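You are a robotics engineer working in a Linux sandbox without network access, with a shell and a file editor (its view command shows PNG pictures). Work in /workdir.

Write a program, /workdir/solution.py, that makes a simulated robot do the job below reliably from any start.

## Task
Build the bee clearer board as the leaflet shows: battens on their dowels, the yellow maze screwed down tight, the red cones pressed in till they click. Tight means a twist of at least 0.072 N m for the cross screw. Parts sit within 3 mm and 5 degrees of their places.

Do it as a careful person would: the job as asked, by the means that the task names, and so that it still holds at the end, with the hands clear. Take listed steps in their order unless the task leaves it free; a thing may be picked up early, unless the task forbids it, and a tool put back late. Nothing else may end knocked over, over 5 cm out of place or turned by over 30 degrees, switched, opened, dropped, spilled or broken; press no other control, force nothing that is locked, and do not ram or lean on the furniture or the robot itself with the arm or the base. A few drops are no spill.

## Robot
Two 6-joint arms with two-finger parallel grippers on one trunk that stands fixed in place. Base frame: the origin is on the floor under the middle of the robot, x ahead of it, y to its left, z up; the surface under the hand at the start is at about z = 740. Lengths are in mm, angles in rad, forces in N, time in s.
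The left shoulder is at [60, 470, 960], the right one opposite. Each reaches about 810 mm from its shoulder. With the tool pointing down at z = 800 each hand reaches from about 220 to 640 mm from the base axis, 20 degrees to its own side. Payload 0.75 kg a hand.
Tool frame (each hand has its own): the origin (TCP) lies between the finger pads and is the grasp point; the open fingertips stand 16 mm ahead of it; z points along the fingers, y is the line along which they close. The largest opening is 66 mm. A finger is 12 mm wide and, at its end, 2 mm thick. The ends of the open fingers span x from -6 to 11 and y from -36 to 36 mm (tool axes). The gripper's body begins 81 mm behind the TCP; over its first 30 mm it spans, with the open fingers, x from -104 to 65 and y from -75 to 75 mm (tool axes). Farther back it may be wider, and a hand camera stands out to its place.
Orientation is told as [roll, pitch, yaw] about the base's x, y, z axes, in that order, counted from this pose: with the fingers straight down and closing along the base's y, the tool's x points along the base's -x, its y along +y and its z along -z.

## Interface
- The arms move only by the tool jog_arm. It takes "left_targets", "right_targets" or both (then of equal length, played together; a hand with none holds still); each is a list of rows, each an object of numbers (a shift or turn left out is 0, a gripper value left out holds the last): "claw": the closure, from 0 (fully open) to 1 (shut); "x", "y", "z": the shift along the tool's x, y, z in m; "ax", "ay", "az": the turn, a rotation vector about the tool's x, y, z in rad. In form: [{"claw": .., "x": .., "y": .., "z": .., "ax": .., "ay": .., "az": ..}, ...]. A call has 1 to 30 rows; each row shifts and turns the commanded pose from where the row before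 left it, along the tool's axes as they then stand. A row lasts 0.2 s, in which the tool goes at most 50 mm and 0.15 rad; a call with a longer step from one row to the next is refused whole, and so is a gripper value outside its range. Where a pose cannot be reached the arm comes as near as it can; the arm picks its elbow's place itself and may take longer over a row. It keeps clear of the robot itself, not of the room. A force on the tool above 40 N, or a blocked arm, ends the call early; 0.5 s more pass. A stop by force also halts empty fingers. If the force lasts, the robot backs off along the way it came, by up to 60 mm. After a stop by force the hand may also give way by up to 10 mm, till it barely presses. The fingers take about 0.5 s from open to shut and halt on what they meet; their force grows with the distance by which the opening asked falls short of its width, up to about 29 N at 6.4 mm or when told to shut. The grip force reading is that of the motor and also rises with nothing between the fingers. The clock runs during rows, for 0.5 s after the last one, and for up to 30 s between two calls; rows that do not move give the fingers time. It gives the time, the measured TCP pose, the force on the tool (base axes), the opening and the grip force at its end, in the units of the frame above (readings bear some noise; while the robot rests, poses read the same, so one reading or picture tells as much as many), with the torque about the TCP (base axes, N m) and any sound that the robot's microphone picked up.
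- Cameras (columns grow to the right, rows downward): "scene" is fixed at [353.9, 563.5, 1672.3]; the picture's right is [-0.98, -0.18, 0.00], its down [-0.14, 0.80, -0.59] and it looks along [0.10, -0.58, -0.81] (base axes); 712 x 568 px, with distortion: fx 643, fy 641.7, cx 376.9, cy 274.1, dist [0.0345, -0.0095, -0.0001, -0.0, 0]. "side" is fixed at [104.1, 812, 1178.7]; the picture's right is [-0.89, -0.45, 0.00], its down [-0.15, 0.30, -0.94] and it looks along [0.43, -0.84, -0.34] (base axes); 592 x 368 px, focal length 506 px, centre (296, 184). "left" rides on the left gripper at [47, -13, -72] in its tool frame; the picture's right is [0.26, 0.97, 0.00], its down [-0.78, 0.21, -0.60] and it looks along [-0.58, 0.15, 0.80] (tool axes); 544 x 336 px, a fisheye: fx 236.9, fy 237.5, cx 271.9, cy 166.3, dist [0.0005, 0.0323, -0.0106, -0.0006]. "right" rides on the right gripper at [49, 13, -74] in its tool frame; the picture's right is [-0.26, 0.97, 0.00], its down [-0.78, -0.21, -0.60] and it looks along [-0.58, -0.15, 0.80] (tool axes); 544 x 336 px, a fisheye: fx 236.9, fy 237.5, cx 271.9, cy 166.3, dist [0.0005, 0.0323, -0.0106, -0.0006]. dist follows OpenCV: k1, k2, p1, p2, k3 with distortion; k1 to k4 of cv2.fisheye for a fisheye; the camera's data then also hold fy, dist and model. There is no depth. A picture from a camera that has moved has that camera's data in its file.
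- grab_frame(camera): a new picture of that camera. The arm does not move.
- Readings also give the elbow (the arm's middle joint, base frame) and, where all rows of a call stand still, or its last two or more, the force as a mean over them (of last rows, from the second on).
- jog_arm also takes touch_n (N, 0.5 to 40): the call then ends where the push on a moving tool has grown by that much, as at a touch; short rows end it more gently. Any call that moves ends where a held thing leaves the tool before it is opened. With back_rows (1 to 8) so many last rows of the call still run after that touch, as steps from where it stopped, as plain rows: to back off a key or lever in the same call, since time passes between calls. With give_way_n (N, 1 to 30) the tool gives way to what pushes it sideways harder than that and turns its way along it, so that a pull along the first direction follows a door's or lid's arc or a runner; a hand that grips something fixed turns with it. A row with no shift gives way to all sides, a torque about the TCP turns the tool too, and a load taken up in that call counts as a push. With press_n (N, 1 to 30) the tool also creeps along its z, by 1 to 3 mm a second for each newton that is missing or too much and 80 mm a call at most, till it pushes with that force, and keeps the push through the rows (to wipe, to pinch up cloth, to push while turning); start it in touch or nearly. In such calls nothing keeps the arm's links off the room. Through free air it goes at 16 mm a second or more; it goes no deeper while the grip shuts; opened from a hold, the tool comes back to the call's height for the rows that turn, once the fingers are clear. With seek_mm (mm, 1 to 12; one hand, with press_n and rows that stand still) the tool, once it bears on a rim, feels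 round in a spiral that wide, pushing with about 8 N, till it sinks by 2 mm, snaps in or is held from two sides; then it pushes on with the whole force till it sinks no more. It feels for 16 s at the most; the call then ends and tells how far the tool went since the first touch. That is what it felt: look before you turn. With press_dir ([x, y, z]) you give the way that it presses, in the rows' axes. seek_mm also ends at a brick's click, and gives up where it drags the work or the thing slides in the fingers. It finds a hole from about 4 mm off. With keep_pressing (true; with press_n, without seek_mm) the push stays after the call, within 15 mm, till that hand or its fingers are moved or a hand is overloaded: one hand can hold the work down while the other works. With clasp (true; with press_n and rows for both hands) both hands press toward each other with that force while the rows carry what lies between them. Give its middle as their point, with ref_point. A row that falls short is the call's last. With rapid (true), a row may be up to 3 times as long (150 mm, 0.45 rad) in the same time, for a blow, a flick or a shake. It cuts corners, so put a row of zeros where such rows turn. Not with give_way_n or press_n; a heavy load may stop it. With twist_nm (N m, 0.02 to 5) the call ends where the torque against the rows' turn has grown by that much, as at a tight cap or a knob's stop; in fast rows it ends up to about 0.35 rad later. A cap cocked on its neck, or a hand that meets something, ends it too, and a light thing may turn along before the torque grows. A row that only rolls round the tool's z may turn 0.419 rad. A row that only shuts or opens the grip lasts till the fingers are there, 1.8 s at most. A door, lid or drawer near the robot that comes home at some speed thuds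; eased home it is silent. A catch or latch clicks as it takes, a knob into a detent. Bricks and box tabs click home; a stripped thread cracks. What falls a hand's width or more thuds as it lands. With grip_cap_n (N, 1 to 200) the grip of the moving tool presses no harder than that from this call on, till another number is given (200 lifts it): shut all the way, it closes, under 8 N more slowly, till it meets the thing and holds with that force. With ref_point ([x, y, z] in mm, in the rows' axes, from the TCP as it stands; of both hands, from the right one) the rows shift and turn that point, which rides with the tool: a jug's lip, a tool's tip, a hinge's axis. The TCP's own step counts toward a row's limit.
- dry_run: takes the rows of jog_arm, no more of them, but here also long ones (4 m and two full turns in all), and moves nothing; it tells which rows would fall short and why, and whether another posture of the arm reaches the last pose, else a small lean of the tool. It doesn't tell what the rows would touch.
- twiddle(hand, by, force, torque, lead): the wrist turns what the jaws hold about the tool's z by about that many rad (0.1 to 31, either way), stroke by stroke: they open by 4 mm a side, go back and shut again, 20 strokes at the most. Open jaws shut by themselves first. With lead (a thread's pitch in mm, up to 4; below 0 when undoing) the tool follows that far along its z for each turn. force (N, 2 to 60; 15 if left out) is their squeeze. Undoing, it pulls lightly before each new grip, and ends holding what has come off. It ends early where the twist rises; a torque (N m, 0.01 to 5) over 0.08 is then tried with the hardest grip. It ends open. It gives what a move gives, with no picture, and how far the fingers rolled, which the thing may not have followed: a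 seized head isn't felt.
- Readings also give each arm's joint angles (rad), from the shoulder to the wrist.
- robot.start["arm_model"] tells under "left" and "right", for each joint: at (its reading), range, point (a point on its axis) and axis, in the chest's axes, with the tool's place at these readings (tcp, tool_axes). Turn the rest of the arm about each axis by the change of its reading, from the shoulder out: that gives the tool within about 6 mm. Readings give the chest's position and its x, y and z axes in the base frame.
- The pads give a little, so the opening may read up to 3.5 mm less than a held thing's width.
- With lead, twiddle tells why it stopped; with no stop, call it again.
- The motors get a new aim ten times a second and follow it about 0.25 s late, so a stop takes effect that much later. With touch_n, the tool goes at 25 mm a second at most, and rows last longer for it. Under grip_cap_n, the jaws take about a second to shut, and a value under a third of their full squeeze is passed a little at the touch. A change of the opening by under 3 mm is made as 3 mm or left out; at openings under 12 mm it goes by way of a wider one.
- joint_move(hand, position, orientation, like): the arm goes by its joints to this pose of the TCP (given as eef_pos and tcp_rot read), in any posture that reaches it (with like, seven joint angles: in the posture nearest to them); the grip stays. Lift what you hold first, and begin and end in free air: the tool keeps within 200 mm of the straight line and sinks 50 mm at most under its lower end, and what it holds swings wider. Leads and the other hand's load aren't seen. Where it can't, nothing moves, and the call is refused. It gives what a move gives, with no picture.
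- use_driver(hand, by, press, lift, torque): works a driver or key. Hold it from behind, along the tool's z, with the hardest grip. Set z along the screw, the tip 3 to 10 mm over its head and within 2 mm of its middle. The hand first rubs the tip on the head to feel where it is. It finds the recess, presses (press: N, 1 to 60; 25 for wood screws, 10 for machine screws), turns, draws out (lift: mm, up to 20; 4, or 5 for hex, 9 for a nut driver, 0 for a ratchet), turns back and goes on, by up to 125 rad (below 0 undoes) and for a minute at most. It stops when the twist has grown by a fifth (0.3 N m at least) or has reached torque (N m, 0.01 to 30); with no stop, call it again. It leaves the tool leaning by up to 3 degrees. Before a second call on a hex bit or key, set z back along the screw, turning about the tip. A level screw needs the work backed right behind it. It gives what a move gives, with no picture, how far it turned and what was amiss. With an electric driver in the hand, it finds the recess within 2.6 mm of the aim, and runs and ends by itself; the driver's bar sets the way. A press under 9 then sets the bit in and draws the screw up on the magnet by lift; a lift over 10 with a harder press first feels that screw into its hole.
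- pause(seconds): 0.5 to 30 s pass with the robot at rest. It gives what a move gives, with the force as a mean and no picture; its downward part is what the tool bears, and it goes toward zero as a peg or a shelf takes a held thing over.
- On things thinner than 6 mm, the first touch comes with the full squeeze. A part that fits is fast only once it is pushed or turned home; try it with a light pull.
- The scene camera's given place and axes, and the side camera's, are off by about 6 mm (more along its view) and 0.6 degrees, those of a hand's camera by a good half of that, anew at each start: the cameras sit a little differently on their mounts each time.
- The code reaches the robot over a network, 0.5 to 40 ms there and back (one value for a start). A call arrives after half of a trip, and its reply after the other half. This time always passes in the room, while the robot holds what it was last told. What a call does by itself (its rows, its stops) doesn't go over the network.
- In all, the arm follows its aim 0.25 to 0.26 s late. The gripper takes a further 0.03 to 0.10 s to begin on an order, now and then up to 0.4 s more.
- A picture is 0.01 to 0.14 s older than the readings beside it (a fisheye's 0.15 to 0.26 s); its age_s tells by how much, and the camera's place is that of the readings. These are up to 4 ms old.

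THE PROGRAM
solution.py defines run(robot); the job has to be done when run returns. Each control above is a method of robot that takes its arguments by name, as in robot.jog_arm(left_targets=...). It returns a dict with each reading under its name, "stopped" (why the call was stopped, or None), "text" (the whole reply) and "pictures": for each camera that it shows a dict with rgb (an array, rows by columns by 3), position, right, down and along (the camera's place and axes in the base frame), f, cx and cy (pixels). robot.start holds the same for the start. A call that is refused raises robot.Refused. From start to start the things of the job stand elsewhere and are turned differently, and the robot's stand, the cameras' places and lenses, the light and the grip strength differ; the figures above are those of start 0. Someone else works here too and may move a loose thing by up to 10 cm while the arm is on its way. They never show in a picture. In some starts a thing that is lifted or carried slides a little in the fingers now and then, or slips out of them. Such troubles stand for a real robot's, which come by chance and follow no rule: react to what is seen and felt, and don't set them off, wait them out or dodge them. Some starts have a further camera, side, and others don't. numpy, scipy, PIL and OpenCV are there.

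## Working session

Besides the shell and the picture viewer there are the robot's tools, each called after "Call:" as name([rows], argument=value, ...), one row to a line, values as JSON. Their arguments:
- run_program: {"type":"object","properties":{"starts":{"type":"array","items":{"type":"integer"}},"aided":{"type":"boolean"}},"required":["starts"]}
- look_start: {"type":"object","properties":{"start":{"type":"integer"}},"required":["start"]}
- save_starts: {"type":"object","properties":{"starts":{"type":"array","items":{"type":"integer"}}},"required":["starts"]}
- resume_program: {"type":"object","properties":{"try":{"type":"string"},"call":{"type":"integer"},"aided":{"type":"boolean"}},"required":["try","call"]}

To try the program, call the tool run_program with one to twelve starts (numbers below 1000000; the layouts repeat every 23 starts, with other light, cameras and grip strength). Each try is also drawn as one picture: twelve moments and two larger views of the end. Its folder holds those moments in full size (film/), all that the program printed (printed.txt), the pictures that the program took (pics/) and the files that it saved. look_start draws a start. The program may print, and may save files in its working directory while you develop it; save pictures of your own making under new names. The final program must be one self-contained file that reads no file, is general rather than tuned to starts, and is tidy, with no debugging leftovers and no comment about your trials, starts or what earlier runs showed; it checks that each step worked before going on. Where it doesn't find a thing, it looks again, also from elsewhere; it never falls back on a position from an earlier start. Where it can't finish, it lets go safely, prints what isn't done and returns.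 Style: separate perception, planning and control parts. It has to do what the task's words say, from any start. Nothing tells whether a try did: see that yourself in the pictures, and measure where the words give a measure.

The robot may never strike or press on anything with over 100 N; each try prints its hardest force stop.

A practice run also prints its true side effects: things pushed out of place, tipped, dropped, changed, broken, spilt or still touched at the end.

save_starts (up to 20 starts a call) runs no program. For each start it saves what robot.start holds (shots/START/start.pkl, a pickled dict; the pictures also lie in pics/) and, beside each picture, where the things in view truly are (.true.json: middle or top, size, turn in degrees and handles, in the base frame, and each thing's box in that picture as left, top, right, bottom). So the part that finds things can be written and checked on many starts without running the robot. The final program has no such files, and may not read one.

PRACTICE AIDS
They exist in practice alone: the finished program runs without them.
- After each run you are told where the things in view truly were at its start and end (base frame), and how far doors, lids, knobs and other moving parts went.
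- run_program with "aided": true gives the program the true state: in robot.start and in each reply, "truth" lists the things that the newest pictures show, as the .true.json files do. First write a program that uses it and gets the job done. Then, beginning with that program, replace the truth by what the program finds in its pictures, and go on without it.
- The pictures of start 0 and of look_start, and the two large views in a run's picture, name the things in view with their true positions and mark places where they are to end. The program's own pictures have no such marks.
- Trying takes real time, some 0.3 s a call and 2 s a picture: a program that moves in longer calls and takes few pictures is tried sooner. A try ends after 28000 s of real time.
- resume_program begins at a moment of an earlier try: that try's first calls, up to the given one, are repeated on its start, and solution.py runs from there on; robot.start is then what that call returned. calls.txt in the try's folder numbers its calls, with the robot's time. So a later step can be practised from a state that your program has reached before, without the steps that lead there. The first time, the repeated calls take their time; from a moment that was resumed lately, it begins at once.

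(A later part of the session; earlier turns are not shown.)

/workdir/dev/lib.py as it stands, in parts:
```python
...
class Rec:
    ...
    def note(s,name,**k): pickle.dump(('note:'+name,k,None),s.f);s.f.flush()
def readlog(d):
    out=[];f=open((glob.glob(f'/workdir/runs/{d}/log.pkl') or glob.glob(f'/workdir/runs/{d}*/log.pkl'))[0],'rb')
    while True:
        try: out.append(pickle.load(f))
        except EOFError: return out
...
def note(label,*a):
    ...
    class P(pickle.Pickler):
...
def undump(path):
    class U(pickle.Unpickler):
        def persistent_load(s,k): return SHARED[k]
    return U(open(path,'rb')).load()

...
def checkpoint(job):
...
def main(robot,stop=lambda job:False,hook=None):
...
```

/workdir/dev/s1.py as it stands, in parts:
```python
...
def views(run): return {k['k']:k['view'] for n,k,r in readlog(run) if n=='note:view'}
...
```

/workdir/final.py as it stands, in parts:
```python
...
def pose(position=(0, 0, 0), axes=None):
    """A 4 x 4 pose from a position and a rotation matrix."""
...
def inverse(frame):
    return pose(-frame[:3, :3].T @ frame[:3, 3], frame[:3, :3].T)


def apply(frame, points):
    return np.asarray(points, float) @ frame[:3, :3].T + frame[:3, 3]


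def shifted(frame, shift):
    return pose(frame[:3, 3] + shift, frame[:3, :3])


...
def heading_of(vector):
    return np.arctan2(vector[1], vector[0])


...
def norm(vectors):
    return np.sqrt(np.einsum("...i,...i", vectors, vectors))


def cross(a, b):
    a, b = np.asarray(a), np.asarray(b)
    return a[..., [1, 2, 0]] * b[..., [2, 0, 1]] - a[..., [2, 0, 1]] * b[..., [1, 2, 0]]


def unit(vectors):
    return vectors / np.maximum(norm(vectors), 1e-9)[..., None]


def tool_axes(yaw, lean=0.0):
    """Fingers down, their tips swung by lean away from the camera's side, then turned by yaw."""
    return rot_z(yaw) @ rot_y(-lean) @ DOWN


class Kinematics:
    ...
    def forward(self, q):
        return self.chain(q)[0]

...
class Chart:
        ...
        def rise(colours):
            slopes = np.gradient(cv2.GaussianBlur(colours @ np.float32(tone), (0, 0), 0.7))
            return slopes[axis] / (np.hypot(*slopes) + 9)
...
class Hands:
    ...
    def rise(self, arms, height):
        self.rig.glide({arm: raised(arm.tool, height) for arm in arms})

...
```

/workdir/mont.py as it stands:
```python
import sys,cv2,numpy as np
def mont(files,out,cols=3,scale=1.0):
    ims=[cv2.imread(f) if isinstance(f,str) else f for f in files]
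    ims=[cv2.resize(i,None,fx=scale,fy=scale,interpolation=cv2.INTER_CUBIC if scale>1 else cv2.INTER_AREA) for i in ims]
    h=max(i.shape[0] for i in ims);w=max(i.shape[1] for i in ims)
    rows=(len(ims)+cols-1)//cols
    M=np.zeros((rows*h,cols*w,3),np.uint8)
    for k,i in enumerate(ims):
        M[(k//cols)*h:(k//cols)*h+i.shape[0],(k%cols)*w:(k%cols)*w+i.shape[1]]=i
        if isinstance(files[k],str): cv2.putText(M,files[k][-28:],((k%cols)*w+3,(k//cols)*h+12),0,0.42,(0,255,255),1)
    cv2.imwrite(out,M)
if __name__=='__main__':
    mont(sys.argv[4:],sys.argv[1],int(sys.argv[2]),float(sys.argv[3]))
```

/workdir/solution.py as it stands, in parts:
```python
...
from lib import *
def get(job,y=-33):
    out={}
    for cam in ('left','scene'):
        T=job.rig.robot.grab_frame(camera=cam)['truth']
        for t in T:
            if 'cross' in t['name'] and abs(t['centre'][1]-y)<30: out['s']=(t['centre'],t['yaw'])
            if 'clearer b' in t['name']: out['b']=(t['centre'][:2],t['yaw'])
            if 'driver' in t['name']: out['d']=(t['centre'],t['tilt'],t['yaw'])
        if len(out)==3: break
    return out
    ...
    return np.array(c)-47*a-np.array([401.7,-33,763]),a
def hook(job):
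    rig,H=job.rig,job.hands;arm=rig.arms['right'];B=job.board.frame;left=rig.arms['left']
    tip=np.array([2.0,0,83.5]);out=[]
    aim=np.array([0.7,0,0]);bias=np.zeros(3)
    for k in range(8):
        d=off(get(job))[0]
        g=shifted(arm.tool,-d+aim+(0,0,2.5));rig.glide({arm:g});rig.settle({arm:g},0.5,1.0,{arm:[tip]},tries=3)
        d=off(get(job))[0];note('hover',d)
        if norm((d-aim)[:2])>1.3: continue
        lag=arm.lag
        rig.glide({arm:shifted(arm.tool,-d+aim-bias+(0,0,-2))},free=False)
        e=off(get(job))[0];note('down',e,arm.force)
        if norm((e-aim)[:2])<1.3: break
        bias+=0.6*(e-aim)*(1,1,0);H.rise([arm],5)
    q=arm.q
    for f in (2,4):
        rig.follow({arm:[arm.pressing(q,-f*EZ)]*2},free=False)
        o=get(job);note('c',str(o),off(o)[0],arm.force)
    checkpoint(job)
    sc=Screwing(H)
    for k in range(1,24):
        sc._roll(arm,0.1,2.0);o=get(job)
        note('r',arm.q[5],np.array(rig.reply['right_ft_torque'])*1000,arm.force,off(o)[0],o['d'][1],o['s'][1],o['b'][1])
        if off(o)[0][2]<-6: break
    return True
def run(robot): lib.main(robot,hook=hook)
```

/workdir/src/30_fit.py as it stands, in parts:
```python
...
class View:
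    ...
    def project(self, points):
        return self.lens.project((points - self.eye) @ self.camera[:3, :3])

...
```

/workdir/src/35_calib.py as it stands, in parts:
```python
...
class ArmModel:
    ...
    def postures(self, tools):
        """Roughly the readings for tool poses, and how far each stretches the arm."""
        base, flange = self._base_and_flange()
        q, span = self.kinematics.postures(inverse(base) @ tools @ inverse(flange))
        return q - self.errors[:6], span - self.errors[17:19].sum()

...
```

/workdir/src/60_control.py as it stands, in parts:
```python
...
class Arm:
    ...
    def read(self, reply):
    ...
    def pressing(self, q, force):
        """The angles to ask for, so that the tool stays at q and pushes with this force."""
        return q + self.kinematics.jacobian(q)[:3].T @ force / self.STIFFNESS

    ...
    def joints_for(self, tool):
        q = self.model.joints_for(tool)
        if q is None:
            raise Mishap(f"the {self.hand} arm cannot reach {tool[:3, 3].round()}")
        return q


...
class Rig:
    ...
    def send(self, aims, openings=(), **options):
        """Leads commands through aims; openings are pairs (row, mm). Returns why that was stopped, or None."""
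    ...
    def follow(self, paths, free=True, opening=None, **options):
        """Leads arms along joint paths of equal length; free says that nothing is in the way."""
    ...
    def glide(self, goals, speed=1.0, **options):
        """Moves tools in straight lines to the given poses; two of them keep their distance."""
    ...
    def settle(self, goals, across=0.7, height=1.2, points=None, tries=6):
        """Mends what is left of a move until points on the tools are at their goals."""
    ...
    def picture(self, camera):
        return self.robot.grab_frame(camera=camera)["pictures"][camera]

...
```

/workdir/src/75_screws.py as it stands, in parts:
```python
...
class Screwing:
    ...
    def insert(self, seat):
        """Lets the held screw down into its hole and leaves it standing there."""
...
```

Call:
resume_program(try="runs/049_start4", call=637, aided=true)

```text
start 4: the program ran to its end; ended at 973 s after 43 calls; force stops 0; side effects: clearer driver is still touched; picture: runs/050_start4/film.png
truly, at the start (base frame, mm): clearer board middle [580.0, -128.0, 753.0], turned -97.0 degrees; long batten middle [339.0, -73.0, 749.0], turned -87.0 degrees; short batten middle [533.0, 211.0, 749.0], turned 16.0 degrees; long batten middle [411.0, -119.0, 749.0], turned -91.0 degrees; short batten middle [342.0, 356.0, 749.0], turned -91.0 degrees; escape maze middle [548.0, -462.0, 745.0], turned -3.0 degrees; escape cone middle [616.0, 329.0, 752.0], turned 141.0 degrees; escape cone middle [491.0, 317.0, 752.0], turned -115.0 degrees; escape cone middle [392.0, -426.0, 752.0], turned 5.0 degrees; escape cone middle [355.0, -545.0, 752.0], turned -149.0 degrees; cross screw middle [667.0, -458.0, 754.0], turned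 -90.0 degrees; cross screw middle [667.0, -502.0, 754.0], turned -90.0 degrees
truly, at the end (base frame, mm): clearer board middle [402.0, -103.0, 753.0], turned -91.0 degrees; long batten middle [497.0, -104.0, 758.0], turned -91.0 degrees; short batten middle [406.0, 148.0, 758.0], turned -1.0 degrees; long batten middle [307.0, -101.0, 758.0], turned -91.0 degrees; short batten middle [398.0, -353.0, 758.0], turned 179.0 degrees; escape maze middle [402.0, -103.0, 754.0], turned 90.0 degrees; escape cone middle [616.0, 329.0, 752.0], turned 141.0 degrees; escape cone middle [491.0, 317.0, 752.0], turned -115.0 degrees; escape cone middle [392.0, -426.0, 752.0], turned 5.0 degrees; escape cone middle [355.0, -545.0, 752.0], turned -149.0 degrees; cross screw middle [403.0, -33.0, 753.0], turned -91.0 degrees; stubby screwdriver middle [390.0, -30.0, 799.0], turned -124.0 degrees; scrap tray middle [545.0, 450.0, 751.0], turned -90.0 degrees
```

```bash
cd /workdir && cut -c1-300 runs/050_start4/log.txt
```

```text
[643] hover (1.6 0.7 4.0)
[645] down (1.6 0.6 -1.0) (3.4 -2.1 3.9)
[647] c {'b': ([402.0, -103.0], -91.0), 's': ([403.0, -33.0, 753.0], -91.0), 'd': ([402.0, -34.0, 807.0], 89, 10.0)} (-0.5 -1.1 -3.0) (-1.1 -3.9 2.9)
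[649] c {'b': ([402.0, -103.0], -91.0), 's': ([403.0, -33.0, 753.0], -91.0), 'd': ([402.0, -34.0, 806.0], 90, 1.0)} (0.3 -1.0 -4.0) (3.5 0.1 9.6)
[650] CK t=961 cpu=1 wall=17
[652] r 0.10 (-280.0 0.0 100.0) (4.0 1.4 9.5) (0.3 -1.0 -4.0) 90 -91.00 -91.00
[654] r 0.20 (-180.0 -110.0 90.0) (-0.6 -3.7 5.4) (-0.7 -1.0 -4.0) 90 -91.00 -91.00
[656] r 0.30 (-270.0 30.0 90.0) (1.3 -2.2 7.6) (-0.7 -1.0 -4.0) 90 -91.00 -91.00
[658] r 0.40 (-370.0 100.0 100.0) (2.7 -0.2 11.0) (-0.7 -1.0 -4.0) 90 -91.00 -91.00
[660] r 0.50 (-410.0 170.0 110.0) (4.4 2.7 11.2) (-0.7 -1.0 -4.0) 90 -91.00 -91.00
[662] r 0.60 (10.0 -230.0 60.0) (-1.8 -4.8 5.3) (-1.7 -1.0 -4.0) 90 -91.00 -91.00
[664] r 0.70 (-200.0 -30.0 80.0) (0.8 -2.0 6.1) (-1.7 -1.0 -4.0) 90 -91.00 -91.00
[666] r 0.80 (-130.0 -80.0 90.0) (0.7 -1.9 4.8) (-1.7 -1.0 -4.0) 90 -91.00 -91.00
[668] r 0.90 (-180.0 -60.0 130.0) (0.0 -2.5 6.8) (-2.7 0.0 -4.0) 90 -91.00 -91.00
[670] r 1.00 (-230.0 -70.0 90.0) (3.1 -1.9 7.7) (-2.7 0.0 -4.0) 90 -91.00 -91.00
[672] r 1.09 (-320.0 170.0 110.0) (0.3 -1.9 10.4) (-2.7 0.0 -4.0) 90 -91.00 -91.00
[674] r 1.19 (-360.0 40.0 110.0) (5.1 2.3 11.4) (-3.5 0.8 -4.0) 89 -91.00 -91.00
[676] r 1.30 (-220.0 20.0 100.0) (1.0 -3.0 10.3) (-3.5 0.8 -4.0) 89 -91.00 -91.00
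[678] r 1.39 (-250.0 -10.0 80.0) (1.7 -1.5 8.3) (-3.4 0.8 -4.0) 89 -91.00 -91.00
[680] r 1.50 (-10.0 10.0 40.0) (1.6 2.8 0.9) (-11.7 3.0 -11.0) 90 -91.00 -91.00
[680] END t=973 cpu=1 wall=52
```

```bash
cd /workdir && ls runs/050_start4/pics | head -50 | tr '\n' ' '; cat > /tmp/w/c.py <<'EOF'
import sys;sys.path.insert(0,'/workdir/dev')
from lib import *
L=readlog('050_start4');P=[r['pictures']['left']['rgb'] for n,k,r in L if n=='grab_frame' and k['camera']=='left']
print(len(P))
o=undump('/workdir/runs/046_start4/views.ck');v,tip,S,T=o[1]
u=v.lens.project(apply(inverse(v.frame),S)) if hasattr(v,'frame') else None
print(u)
x,y=np.rint(u).astype(int)
ims=[cv2.resize(np.ascontiguousarray(P[k][y-25:y+45,x-35:x+35,::-1][::-1,::-1]),None,fx=6,fy=6,interpolation=cv2.INTER_CUBIC) for k in (1,2,4,10,16,19)]
cv2.imwrite('/workdir/v/a.png',np.vstack([np.hstack(ims[:3]),np.hstack(ims[3:])]))
EOF
grep -n "class View" -A14 src/30_fit.py | head -30; python /tmp/w/c.py
```

```text
700_left.json 700_left.png 705_left.json 705_left.png 707_left.json 707_left.png 709_left.json 709_left.png 711_left.json 711_left.png 714_left.json 714_left.png 716_left.json 716_left.png 718_left.json 718_left.png 720_left.json 720_left.png 722_left.json 722_left.png 724_left.json 724_left.png 726_left.json 726_left.png 728_left.json 728_left.png 730_left.json 730_left.png 732_left.json 732_left.png 734_left.json 734_left.png 736_left.json 736_left.png 738_left.json 738_left.png 740_left.json 740_left.png 742_left.json 742_left.png 17:class View:
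18-    """A picture with its lens, its camera's pose and the pixels that show the room."""
19-
20-    IMAGE_CIRCLE = 1.1
21-
22-    def __init__(self, picture, camera):
23-        self.rgb = picture["rgb"].astype(np.float32)
24-        self.lens, self.camera = Lens(picture), camera
25-        self.usable = np.zeros(self.rgb.shape[:2], np.uint8)
26-        self.usable[3:-3, 3:-3] = 1
27-        if self.lens.fisheye:
28-            rows, columns = np.indices(self.usable.shape)
29-            radius = np.hypot(columns - self.lens.centre[0], rows - self.lens.centre[1])
30-            self.usable[radius > self.IMAGE_CIRCLE * self.lens.focal[0]] = 0
31-
20
NoneAttributeError: 'NoneType' object has no attribute 'rint'

The above exception was the direct cause of the following exception:

Traceback (most recent call last):
  File "/tmp/w/c.py", line 8, in <module>
    x,y=np.rint(u).astype(int)
        ~~~~~~~^^^
TypeError: loop of ufunc does not support argument 0 of type NoneType which has no callable rint method
```

```bash
cd /workdir && sed -i "s/u=v.lens.project(apply(inverse(v.frame),S)) if hasattr(v,'frame') else None/u=v.lens.project(apply(inverse(v.camera),S[None]))[0]/" /tmp/w/c.py && python /tmp/w/c.py
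```

```text
20
[236.93 160.84]
```

View /workdir/v/a.png

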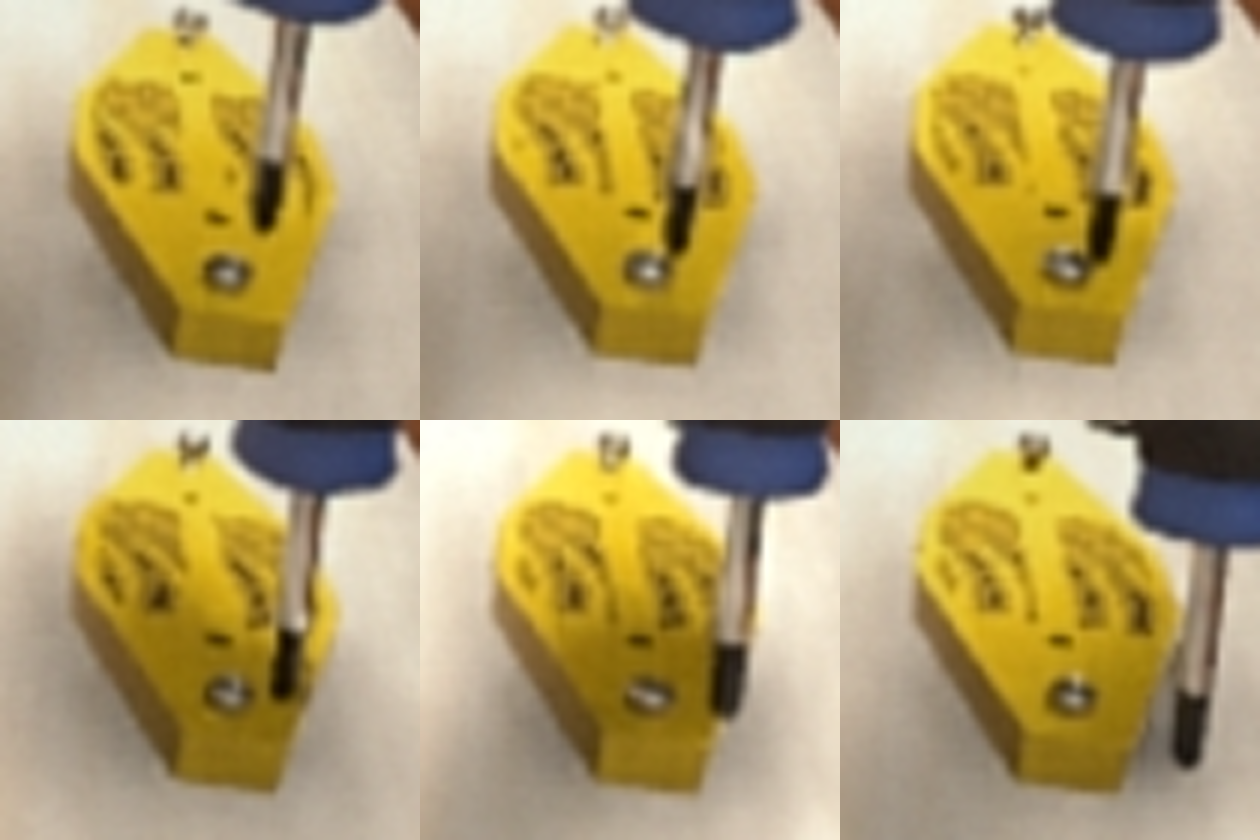

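```bash
cd /workdir && python - <<'EOF'
s=open('solution.py').read()
a=s.index("    tip=np.array([2.0,0,83.5]);out=[]");b=s.index("    return True")
s=s[:a]+'''    tip=np.array([9.1,-0.5,82.4]);axis=unit(tip-(2,0,0));S=apply(B,(70,0,14))
    ax=tool_axes(heading_of(S-arm.shoulder));ax=ax@rot(cross(axis,EZ))
    def over(h,b=0): return pose(S+h*EZ-b-ax@tip,ax)
    def e(): return apply(arm.tool,tip)-S
    bias=np.zeros(3);H.rise([arm],6)
    for k in range(8):
        rig.glide({arm:over(2.5)});rig.settle({arm:over(2.5)},0.6,1.0,{arm:[tip]},tries=4);note('hover',e())
        get(job)
        rig.glide({arm:over(-2,bias)},free=False);note('down',e(),arm.force)
        if norm(e()[:2])<1.0: break
        bias+=0.6*e()*(1,1,0);H.rise([arm],5)
    q=arm.q
    for f in (2,4):
        rig.follow({arm:[arm.pressing(q,-f*EZ)]*2},free=False)
        o=get(job);note('c',str(o),e(),arm.force)
    checkpoint(job)
    for k in range(1,24):
        T=arm.kinematics.forward(arm.aim)@pose(tip)@pose(axes=rot(0.1*axis))@pose(-tip)
        rig.send({arm:[arm.kinematics.postures(T)[0]]*2});o=get(job)
        note('r',arm.q[5],np.array(rig.reply['right_ft_torque'])*1000,arm.force,e(),o['d'][1],o['s'][1],o['b'][1])
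        if e()[2]<-6: break
'''+s[b:]
open('solution.py','w').write(s)
EOF
```

```text
(no output)
```

Call:
resume_program(try="runs/049_start4", call=637, aided=true)

```text
start 4: the program ran to its end; ended at 977 s after 31 calls; force stops 0; side effects: clearer driver is still touched; picture: runs/051_start4/film.png
truly, at the start (base frame, mm): clearer board middle [580.0, -128.0, 753.0], turned -97.0 degrees; long batten middle [339.0, -73.0, 749.0], turned -87.0 degrees; short batten middle [533.0, 211.0, 749.0], turned 16.0 degrees; long batten middle [411.0, -119.0, 749.0], turned -91.0 degrees; short batten middle [342.0, 356.0, 749.0], turned -91.0 degrees; escape maze middle [548.0, -462.0, 745.0], turned -3.0 degrees; escape cone middle [616.0, 329.0, 752.0], turned 141.0 degrees; escape cone middle [491.0, 317.0, 752.0], turned -115.0 degrees; escape cone middle [392.0, -426.0, 752.0], turned 5.0 degrees; escape cone middle [355.0, -545.0, 752.0], turned -149.0 degrees; cross screw middle [667.0, -458.0, 754.0], turned -90.0 degrees; cross screw middle [667.0, -502.0, 754.0], turned -90.0 degrees
truly, at the end (base frame, mm): clearer board middle [402.0, -103.0, 753.0], turned -91.0 degrees; long batten middle [497.0, -104.0, 758.0], turned -91.0 degrees; short batten middle [406.0, 148.0, 758.0], turned -1.0 degrees; long batten middle [307.0, -101.0, 758.0], turned -91.0 degrees; short batten middle [398.0, -353.0, 758.0], turned 179.0 degrees; escape maze middle [402.0, -103.0, 754.0], turned 90.0 degrees; escape cone middle [616.0, 329.0, 752.0], turned 141.0 degrees; escape cone middle [491.0, 317.0, 752.0], turned -115.0 degrees; escape cone middle [392.0, -426.0, 752.0], turned 5.0 degrees; escape cone middle [355.0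, -545.0, 752.0], turned -149.0 degrees; cross screw middle [401.0, -173.0, 758.0], turned 44.0 degrees; cross screw middle [403.0, -33.0, 753.0], turned -91.0 degrees; stubby screwdriver middle [406.0, -30.0, 809.0], turned 41.0 degrees; scrap tray middle [545.0, 450.0, 751.0], turned -90.0 degrees; leaflet middle [859.0, -83.0, 873.0], turned -94.0 degrees
CRASH )
                           ~~~~^^^^^
  File "solution.py", line 39, in hook
    note('r',arm.q[5],np.array(rig.reply['right_ft_torque'])*1000,arm.force,e(),o['d'][1],o['s'][1],o['b'][1])
                                                                                          ~^^^^^
KeyError: 's'
```

```bash
cd /workdir && cut -c1-300 runs/051_start4/log.txt; sed -i "s/050_start4/051_start4/; s/for k in (1,2,4,10,16,19)/for k in np.linspace(0,len(P)-1,6).astype(int)/" /tmp/w/c.py; python /tmp/w/c.py
```

```text
[643] hover (-3.2 1.7 3.9)
[645] down (-1.0 1.1 0.5) (-0.8 -0.9 1.0)
[651] hover (-2.3 -2.1 3.0)
[653] down (1.4 0.8 0.9) (-1.1 -0.4 1.7)
[656] hover (-0.3 0.2 2.7)
[658] down (0.2 0.9 -0.5) (0.6 0.7 5.8)
[661] c {'b': ([402.0, -103.0], -91.0), 'd': ([406.0, -29.0, 809.0], 84, 46.0)} (0.2 0.8 -0.9) (-0.4 -0.9 0.5)
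[664] c {'b': ([402.0, -103.0], -91.0), 'd': ([406.0, -29.0, 809.0], 84, 46.0)} (0.6 1.0 -0.9) (1.7 1.7 3.2)
[665] CK t=976 cpu=1 wall=29
[668] CRASH Traceback (most recent call last):
  File "/workdir/dev/lib.py", line 89, in main
    if hook is None or not hook(job): job.run()
                           ~~~~^^^^^
  File "solution.py", line 39, in hook
    note('r',arm.q[5],np.array(rig.reply['right_ft_torque'])*1000,arm.force,e(),o['d'][1],o['s'][1],o['b'][1])
                                                                                          ~^^^^^
KeyError: 's'

[668] END t=977 cpu=1 wall=33
6
[236.93 160.84]
```

View /workdir/v/a.png

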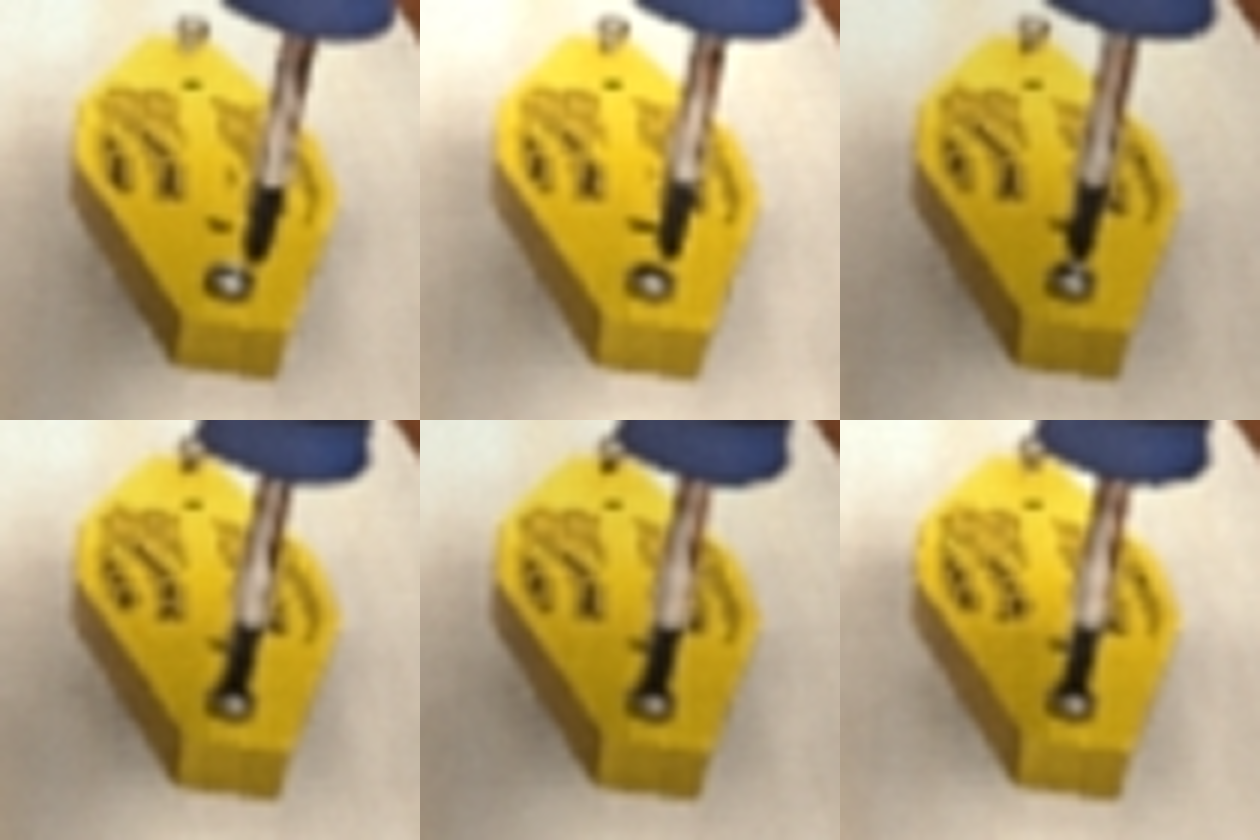

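```bash
cd /workdir && python - <<'EOF'
s=open('solution.py').read()
a=s.index("    bias=np.zeros(3)");b=s.index("    return True")
s=s[:a]+'''    q=arm.joints_for(shifted(arm.tool,(-0.5,0.8,-1)))
    rig.follow({arm:[arm.pressing(q,-6*EZ)]*2},free=False);note('c',e(),arm.force)
    for k in range(1,22):
        T=arm.kinematics.forward(arm.aim)@pose(tip)@pose(axes=rot(0.1*axis))@pose(-tip)
        rig.send({arm:[arm.kinematics.postures(T)[0]]*2})
        if k%4==0: rig.picture('left')
        note('r',arm.q[5],(arm.aim-arm.q)[5]*1000,np.array(rig.reply['right_ft_torque'])*1000,arm.force,e())
        if e()[2]<-6 or rig.reply['right_ft_torque'][2]>0.4: break
    H.rise([arm],25);note('end',str(get(job)))
'''+s[b:]
open('solution.py','w').write(s)
EOF
```

```text
(no output)
```

Call:
resume_program(try="runs/051_start4", call=665, aided=true)

```text
start 4: the program ran to its end; ended at 989 s after 17 calls; force stops 0; side effects: clearer driver is still touched; picture: runs/052_start4/film.png
truly, at the start (base frame, mm): clearer board middle [580.0, -128.0, 753.0], turned -97.0 degrees; long batten middle [339.0, -73.0, 749.0], turned -87.0 degrees; short batten middle [533.0, 211.0, 749.0], turned 16.0 degrees; long batten middle [411.0, -119.0, 749.0], turned -91.0 degrees; short batten middle [342.0, 356.0, 749.0], turned -91.0 degrees; escape maze middle [548.0, -462.0, 745.0], turned -3.0 degrees; escape cone middle [616.0, 329.0, 752.0], turned 141.0 degrees; escape cone middle [491.0, 317.0, 752.0], turned -115.0 degrees; escape cone middle [392.0, -426.0, 752.0], turned 5.0 degrees; escape cone middle [355.0, -545.0, 752.0], turned -149.0 degrees; cross screw middle [667.0, -458.0, 754.0], turned -90.0 degrees; cross screw middle [667.0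, -502.0, 754.0], turned -90.0 degrees
truly, at the end (base frame, mm): clearer board middle [398.0, -107.0, 753.0], turned -91.0 degrees; long batten middle [493.0, -108.0, 758.0], turned -91.0 degrees; short batten middle [401.0, 144.0, 758.0], turned -1.0 degrees; long batten middle [303.0, -105.0, 758.0], turned -91.0 degrees; short batten middle [395.0, -357.0, 758.0], turned 179.0 degrees; escape maze middle [398.0, -107.0, 754.0], turned 90.0 degrees; escape cone middle [616.0, 329.0, 752.0], turned 141.0 degrees; escape cone middle [491.0, 317.0, 752.0], turned -115.0 degrees; escape cone middle [392.0, -426.0, 752.0], turned 5.0 degrees; escape cone middle [355.0, -545.0, 752.0], turned -149.0 degrees; cross screw middle [397.0, -177.0, 758.0], turned 45.0 degrees; cross screw middle [399.0, -37.0, 753.0], turned -95.0 degrees; stubby screwdriver middle [407.0, -33.0, 832.0], turned -24.0 degrees; scrap tray middle [545.0, 450.0, 751.0], turned -90.0 degrees
```

```bash
cd /workdir && cut -c1-300 runs/052_start4/log.txt
```

```text
[666] c (0.7 1.0 -1.1) (1.2 1.1 7.3)
[667] r 0.10 10.36 (-20.0 10.0 60.0) (0.5 0.3 6.4) (0.6 1.0 -1.2)
[668] r 0.21 11.51 (-160.0 160.0 90.0) (0.0 -0.3 12.8) (0.9 1.1 -1.0)
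[669] r 0.32 4.34 (-110.0 100.0 40.0) (-1.3 -2.6 12.7) (1.1 1.1 -1.0)
[671] r 0.43 4.74 (-80.0 20.0 70.0) (-0.7 -1.9 12.4) (0.9 0.8 -1.0)
[672] r 0.53 6.00 (-100.0 110.0 30.0) (-1.5 -3.4 12.5) (1.1 0.6 -1.0)
[673] r 0.64 4.16 (-140.0 140.0 60.0) (-1.3 -2.1 11.0) (1.3 0.7 -1.2)
[674] r 0.74 7.81 (-110.0 60.0 20.0) (-2.8 -3.9 10.8) (1.1 0.3 -1.1)
[676] r 0.85 2.45 (90.0 -70.0 -10.0) (-3.1 -4.6 6.4) (1.0 0.2 -1.4)
[677] r 0.95 5.88 (30.0 -70.0 90.0) (-3.0 -4.3 7.8) (1.1 0.2 -2.1)
[678] r 1.06 1.90 (50.0 -70.0 80.0) (-3.2 -4.5 7.5) (1.0 -0.1 -2.0)
[679] r 1.14 17.35 (0.0 -280.0 470.0) (1.5 -2.1 2.8) (1.1 -0.1 -2.1)
[682] end {'b': ([398.0, -107.0], -91.0), 'd': ([407.0, -33.0, 832.0], 85, -24.0)}
[682] END t=988 cpu=1 wall=32
```

```bash
cd /workdir && python - <<'EOF'
s=open('solution.py').read()
a=s.index("    q=arm.joints_for(shifted(arm.tool,(-0.5");b=s.index("    return True")
s=s[:a]+'''    for k in range(1,30):
        T=arm.kinematics.forward(arm.aim)@pose(tip)@pose(axes=rot(0.0125*axis if k<14 else 0.03*axis))@pose(-tip)
        rig.send({arm:[arm.kinematics.postures(T)[0]]*2})
        note('r','%.1f'%np.degrees(arm.q[5]),(arm.aim-arm.q)[5]*1000,np.array(rig.reply['right_ft_torque'])*1000,arm.force,e())
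        if e()[2]<-6 or rig.reply['right_ft_torque'][2]>0.75: break
    T=arm.kinematics.forward(arm.q+arm.lag)@pose(tip)@pose(axes=rot(-0.05*axis))@pose(-tip)
    rig.send({arm:[arm.kinematics.postures(T)[0]]*2})
    H.rise([arm],25);note('end',str(get(job)))
'''+s[b:]
s=s.replace("def hook(job):\n","def hook(job):\n    job.rig.arms['right'].aim=AIM(job)\n")
s=s.replace("def get(","""def AIM(job):
    arm=job.rig.arms['right'];T=arm.kinematics.forward(arm.aim)
    for n,k,r in readlog('052_start4')[1:14]:
        if n=='jog_arm':
            for row in k['right_targets']: T=T@pose(np.array([row[c] for c in 'xyz'])*1000,rot([row['a'+c] for c in 'xyz']))
            last=r
    arm.read(last);note('t',last['time_s'])
    return arm.kinematics.postures(T)[0]
def get(""")
s=s.replace("def run(robot): lib.main(robot,hook=hook)","""def run(robot):
    lib.resumed=lambda r:(undump('/workdir/runs/051_start4/ck/665.ck')[0],678)
    lib.main(robot,hook=hook)""")
open('solution.py','w').write(s)
EOF
sed -n 660,690p runs/052_start4/calls.txt | cut -c1-90 | tail -22; python - <<'EOF'
import sys;sys.path.insert(0,'/workdir/dev')
from lib import *
print([(n,r['time_s'] if 'time_s' in r else None) for n,k,r in readlog('052_start4')[1:14]])
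EOF
```

```text
661 973.4 s grab_frame
662 974.6 s jog_arm
663 974.6 s grab_frame
664 974.7 s grab_frame
665 975.7 s pause
666 976.9 s jog_arm
667 977.8 s jog_arm
668 978.7 s jog_arm
669 979.6 s jog_arm
670 980.6 s jog_arm
671 980.6 s grab_frame
672 981.6 s jog_arm
673 982.5 s jog_arm
674 983.4 s jog_arm
675 984.4 s jog_arm
676 984.4 s grab_frame
677 985.3 s jog_arm
678 986.3 s jog_arm
679 987.2 s jog_arm
680 988.5 s jog_arm
681 988.6 s grab_frame
682 988.6 s grab_frame
[('jog_arm', 976.9), ('jog_arm', 977.8), ('jog_arm', 978.7), ('jog_arm', 979.6), ('jog_arm', 980.6), ('grab_frame', None), ('jog_arm', 981.6), ('jog_arm', 982.5), ('jog_arm', 983.4), ('jog_arm', 984.4), ('grab_frame', None), ('jog_arm', 985.3), ('jog_arm', 986.3)]
```

Call:
resume_program(try="runs/052_start4", call=678, aided=true)

```text
start 4: the program ran to its end; ended at 1008 s after 24 calls; force stops 0; side effects: clearer driver is still touched; picture: runs/053_start4/film.png
truly, at the start (base frame, mm): clearer board middle [580.0, -128.0, 753.0], turned -97.0 degrees; long batten middle [339.0, -73.0, 749.0], turned -87.0 degrees; short batten middle [533.0, 211.0, 749.0], turned 16.0 degrees; long batten middle [411.0, -119.0, 749.0], turned -91.0 degrees; short batten middle [342.0, 356.0, 749.0], turned -91.0 degrees; escape maze middle [548.0, -462.0, 745.0], turned -3.0 degrees; escape cone middle [616.0, 329.0, 752.0], turned 141.0 degrees; escape cone middle [491.0, 317.0, 752.0], turned -115.0 degrees; escape cone middle [392.0, -426.0, 752.0], turned 5.0 degrees; escape cone middle [355.0, -545.0, 752.0], turned -149.0 degrees; cross screw middle [667.0, -458.0, 754.0], turned -90.0 degrees; cross screw middle [667.0, -502.0, 754.0], turned -90.0 degrees
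truly, at the end (base frame, mm): clearer board middle [402.0, -103.0, 753.0], turned -91.0 degrees; long batten middle [497.0, -104.0, 758.0], turned -91.0 degrees; short batten middle [406.0, 148.0, 758.0], turned -1.0 degrees; long batten middle [307.0, -101.0, 758.0], turned -91.0 degrees; short batten middle [398.0, -353.0, 758.0], turned 179.0 degrees; escape maze middle [401.0, -103.0, 754.0], turned 89.0 degrees; escape cone middle [616.0, 329.0, 752.0], turned 141.0 degrees; escape cone middle [491.0, 317.0, 752.0], turned -115.0 degrees; escape cone middle [392.0, -426.0, 752.0], turned 5.0 degrees; escape cone middle [355.0, -545.0, 752.0], turned -149.0 degrees; cross screw middle [401.0, -173.0, 758.0], turned 44.0 degrees; cross screw middle [403.0, -33.0, 753.0], turned -111.0 degrees; stubby screwdriver middle [407.0, -34.0, 830.0], turned -37.0 degrees; scrap tray middle [545.0, 450.0, 751.0], turned -90.0 degrees
```

```bash
cd /workdir && cut -c1-300 runs/053_start4/log.txt
```

```text
[678] t 986.30
[679] r 61.1 4.43 (110.0 -210.0 80.0) (-0.8 -1.7 2.9) (1.2 0.2 -1.7)
[680] r 61.2 14.97 (-130.0 -120.0 120.0) (-0.2 -1.7 10.7) (1.1 0.2 -1.6)
[681] r 62.0 13.85 (30.0 -110.0 380.0) (0.1 -1.4 4.0) (1.1 0.4 -1.8)
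[682] r 62.7 14.71 (-50.0 -50.0 400.0) (-0.7 -1.9 12.3) (0.9 0.1 -1.8)
[683] r 63.3 16.81 (-20.0 -280.0 440.0) (0.7 -1.8 3.2) (1.0 0.2 -1.8)
[684] r 64.1 15.75 (-120.0 10.0 370.0) (-2.4 -3.2 13.3) (0.9 0.2 -1.8)
[685] r 64.8 16.52 (10.0 -170.0 420.0) (0.8 -2.7 4.2) (0.9 0.2 -1.8)
[686] r 65.4 18.87 (-120.0 -20.0 410.0) (-1.9 -2.8 12.6) (1.0 0.2 -1.6)
[687] r 66.1 19.21 (-40.0 -40.0 420.0) (-0.5 -2.4 12.5) (1.0 0.3 -1.9)
[688] r 66.6 23.52 (-30.0 -90.0 430.0) (-0.9 -2.3 7.4) (1.0 0.3 -1.9)
[689] r 66.8 32.69 (-40.0 -140.0 620.0) (-0.6 -2.8 7.6) (1.0 0.4 -1.9)
[690] r 67.6 31.11 (-50.0 -110.0 680.0) (-0.2 -2.8 8.0) (0.8 0.1 -1.9)
[691] r 68.3 31.79 (-70.0 -110.0 670.0) (-1.1 -3.2 6.8) (0.8 0.2 -1.9)
[692] r 70.1 30.99 (100.0 -130.0 660.0) (-2.9 -4.4 5.6) (0.9 0.1 -1.8)
[693] r 72.2 26.19 (-30.0 -120.0 640.0) (-0.8 -3.1 6.8) (0.8 0.1 -2.0)
[694] r 73.8 27.99 (-40.0 -70.0 680.0) (-0.3 -2.0 7.3) (0.7 0.3 -2.0)
[695] r 75.5 28.17 (100.0 -180.0 690.0) (-2.8 -5.0 4.6) (0.5 -0.0 -1.9)
[696] r 77.2 29.75 (-70.0 -90.0 740.0) (-0.6 -2.8 7.0) (0.5 0.1 -2.1)
[697] r 78.7 32.74 (-40.0 -70.0 660.0) (-0.9 -3.5 7.6) (0.3 -0.1 -2.0)
[698] r 80.5 32.09 (10.0 -120.0 740.0) (1.0 -2.4 7.2) (0.4 0.2 -2.0)
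[699] r 82.1 33.98 (110.0 -220.0 760.0) (-1.7 -4.9 5.1) (-0.1 0.1 -2.0)
[702] end {'b': ([402.0, -103.0], -91.0), 's': ([403.0, -33.0, 753.0], -111.0), 'd': ([407.0, -34.0, 830.0], 84, -37.0)}
[702] END t=1008 cpu=1 wall=44
```

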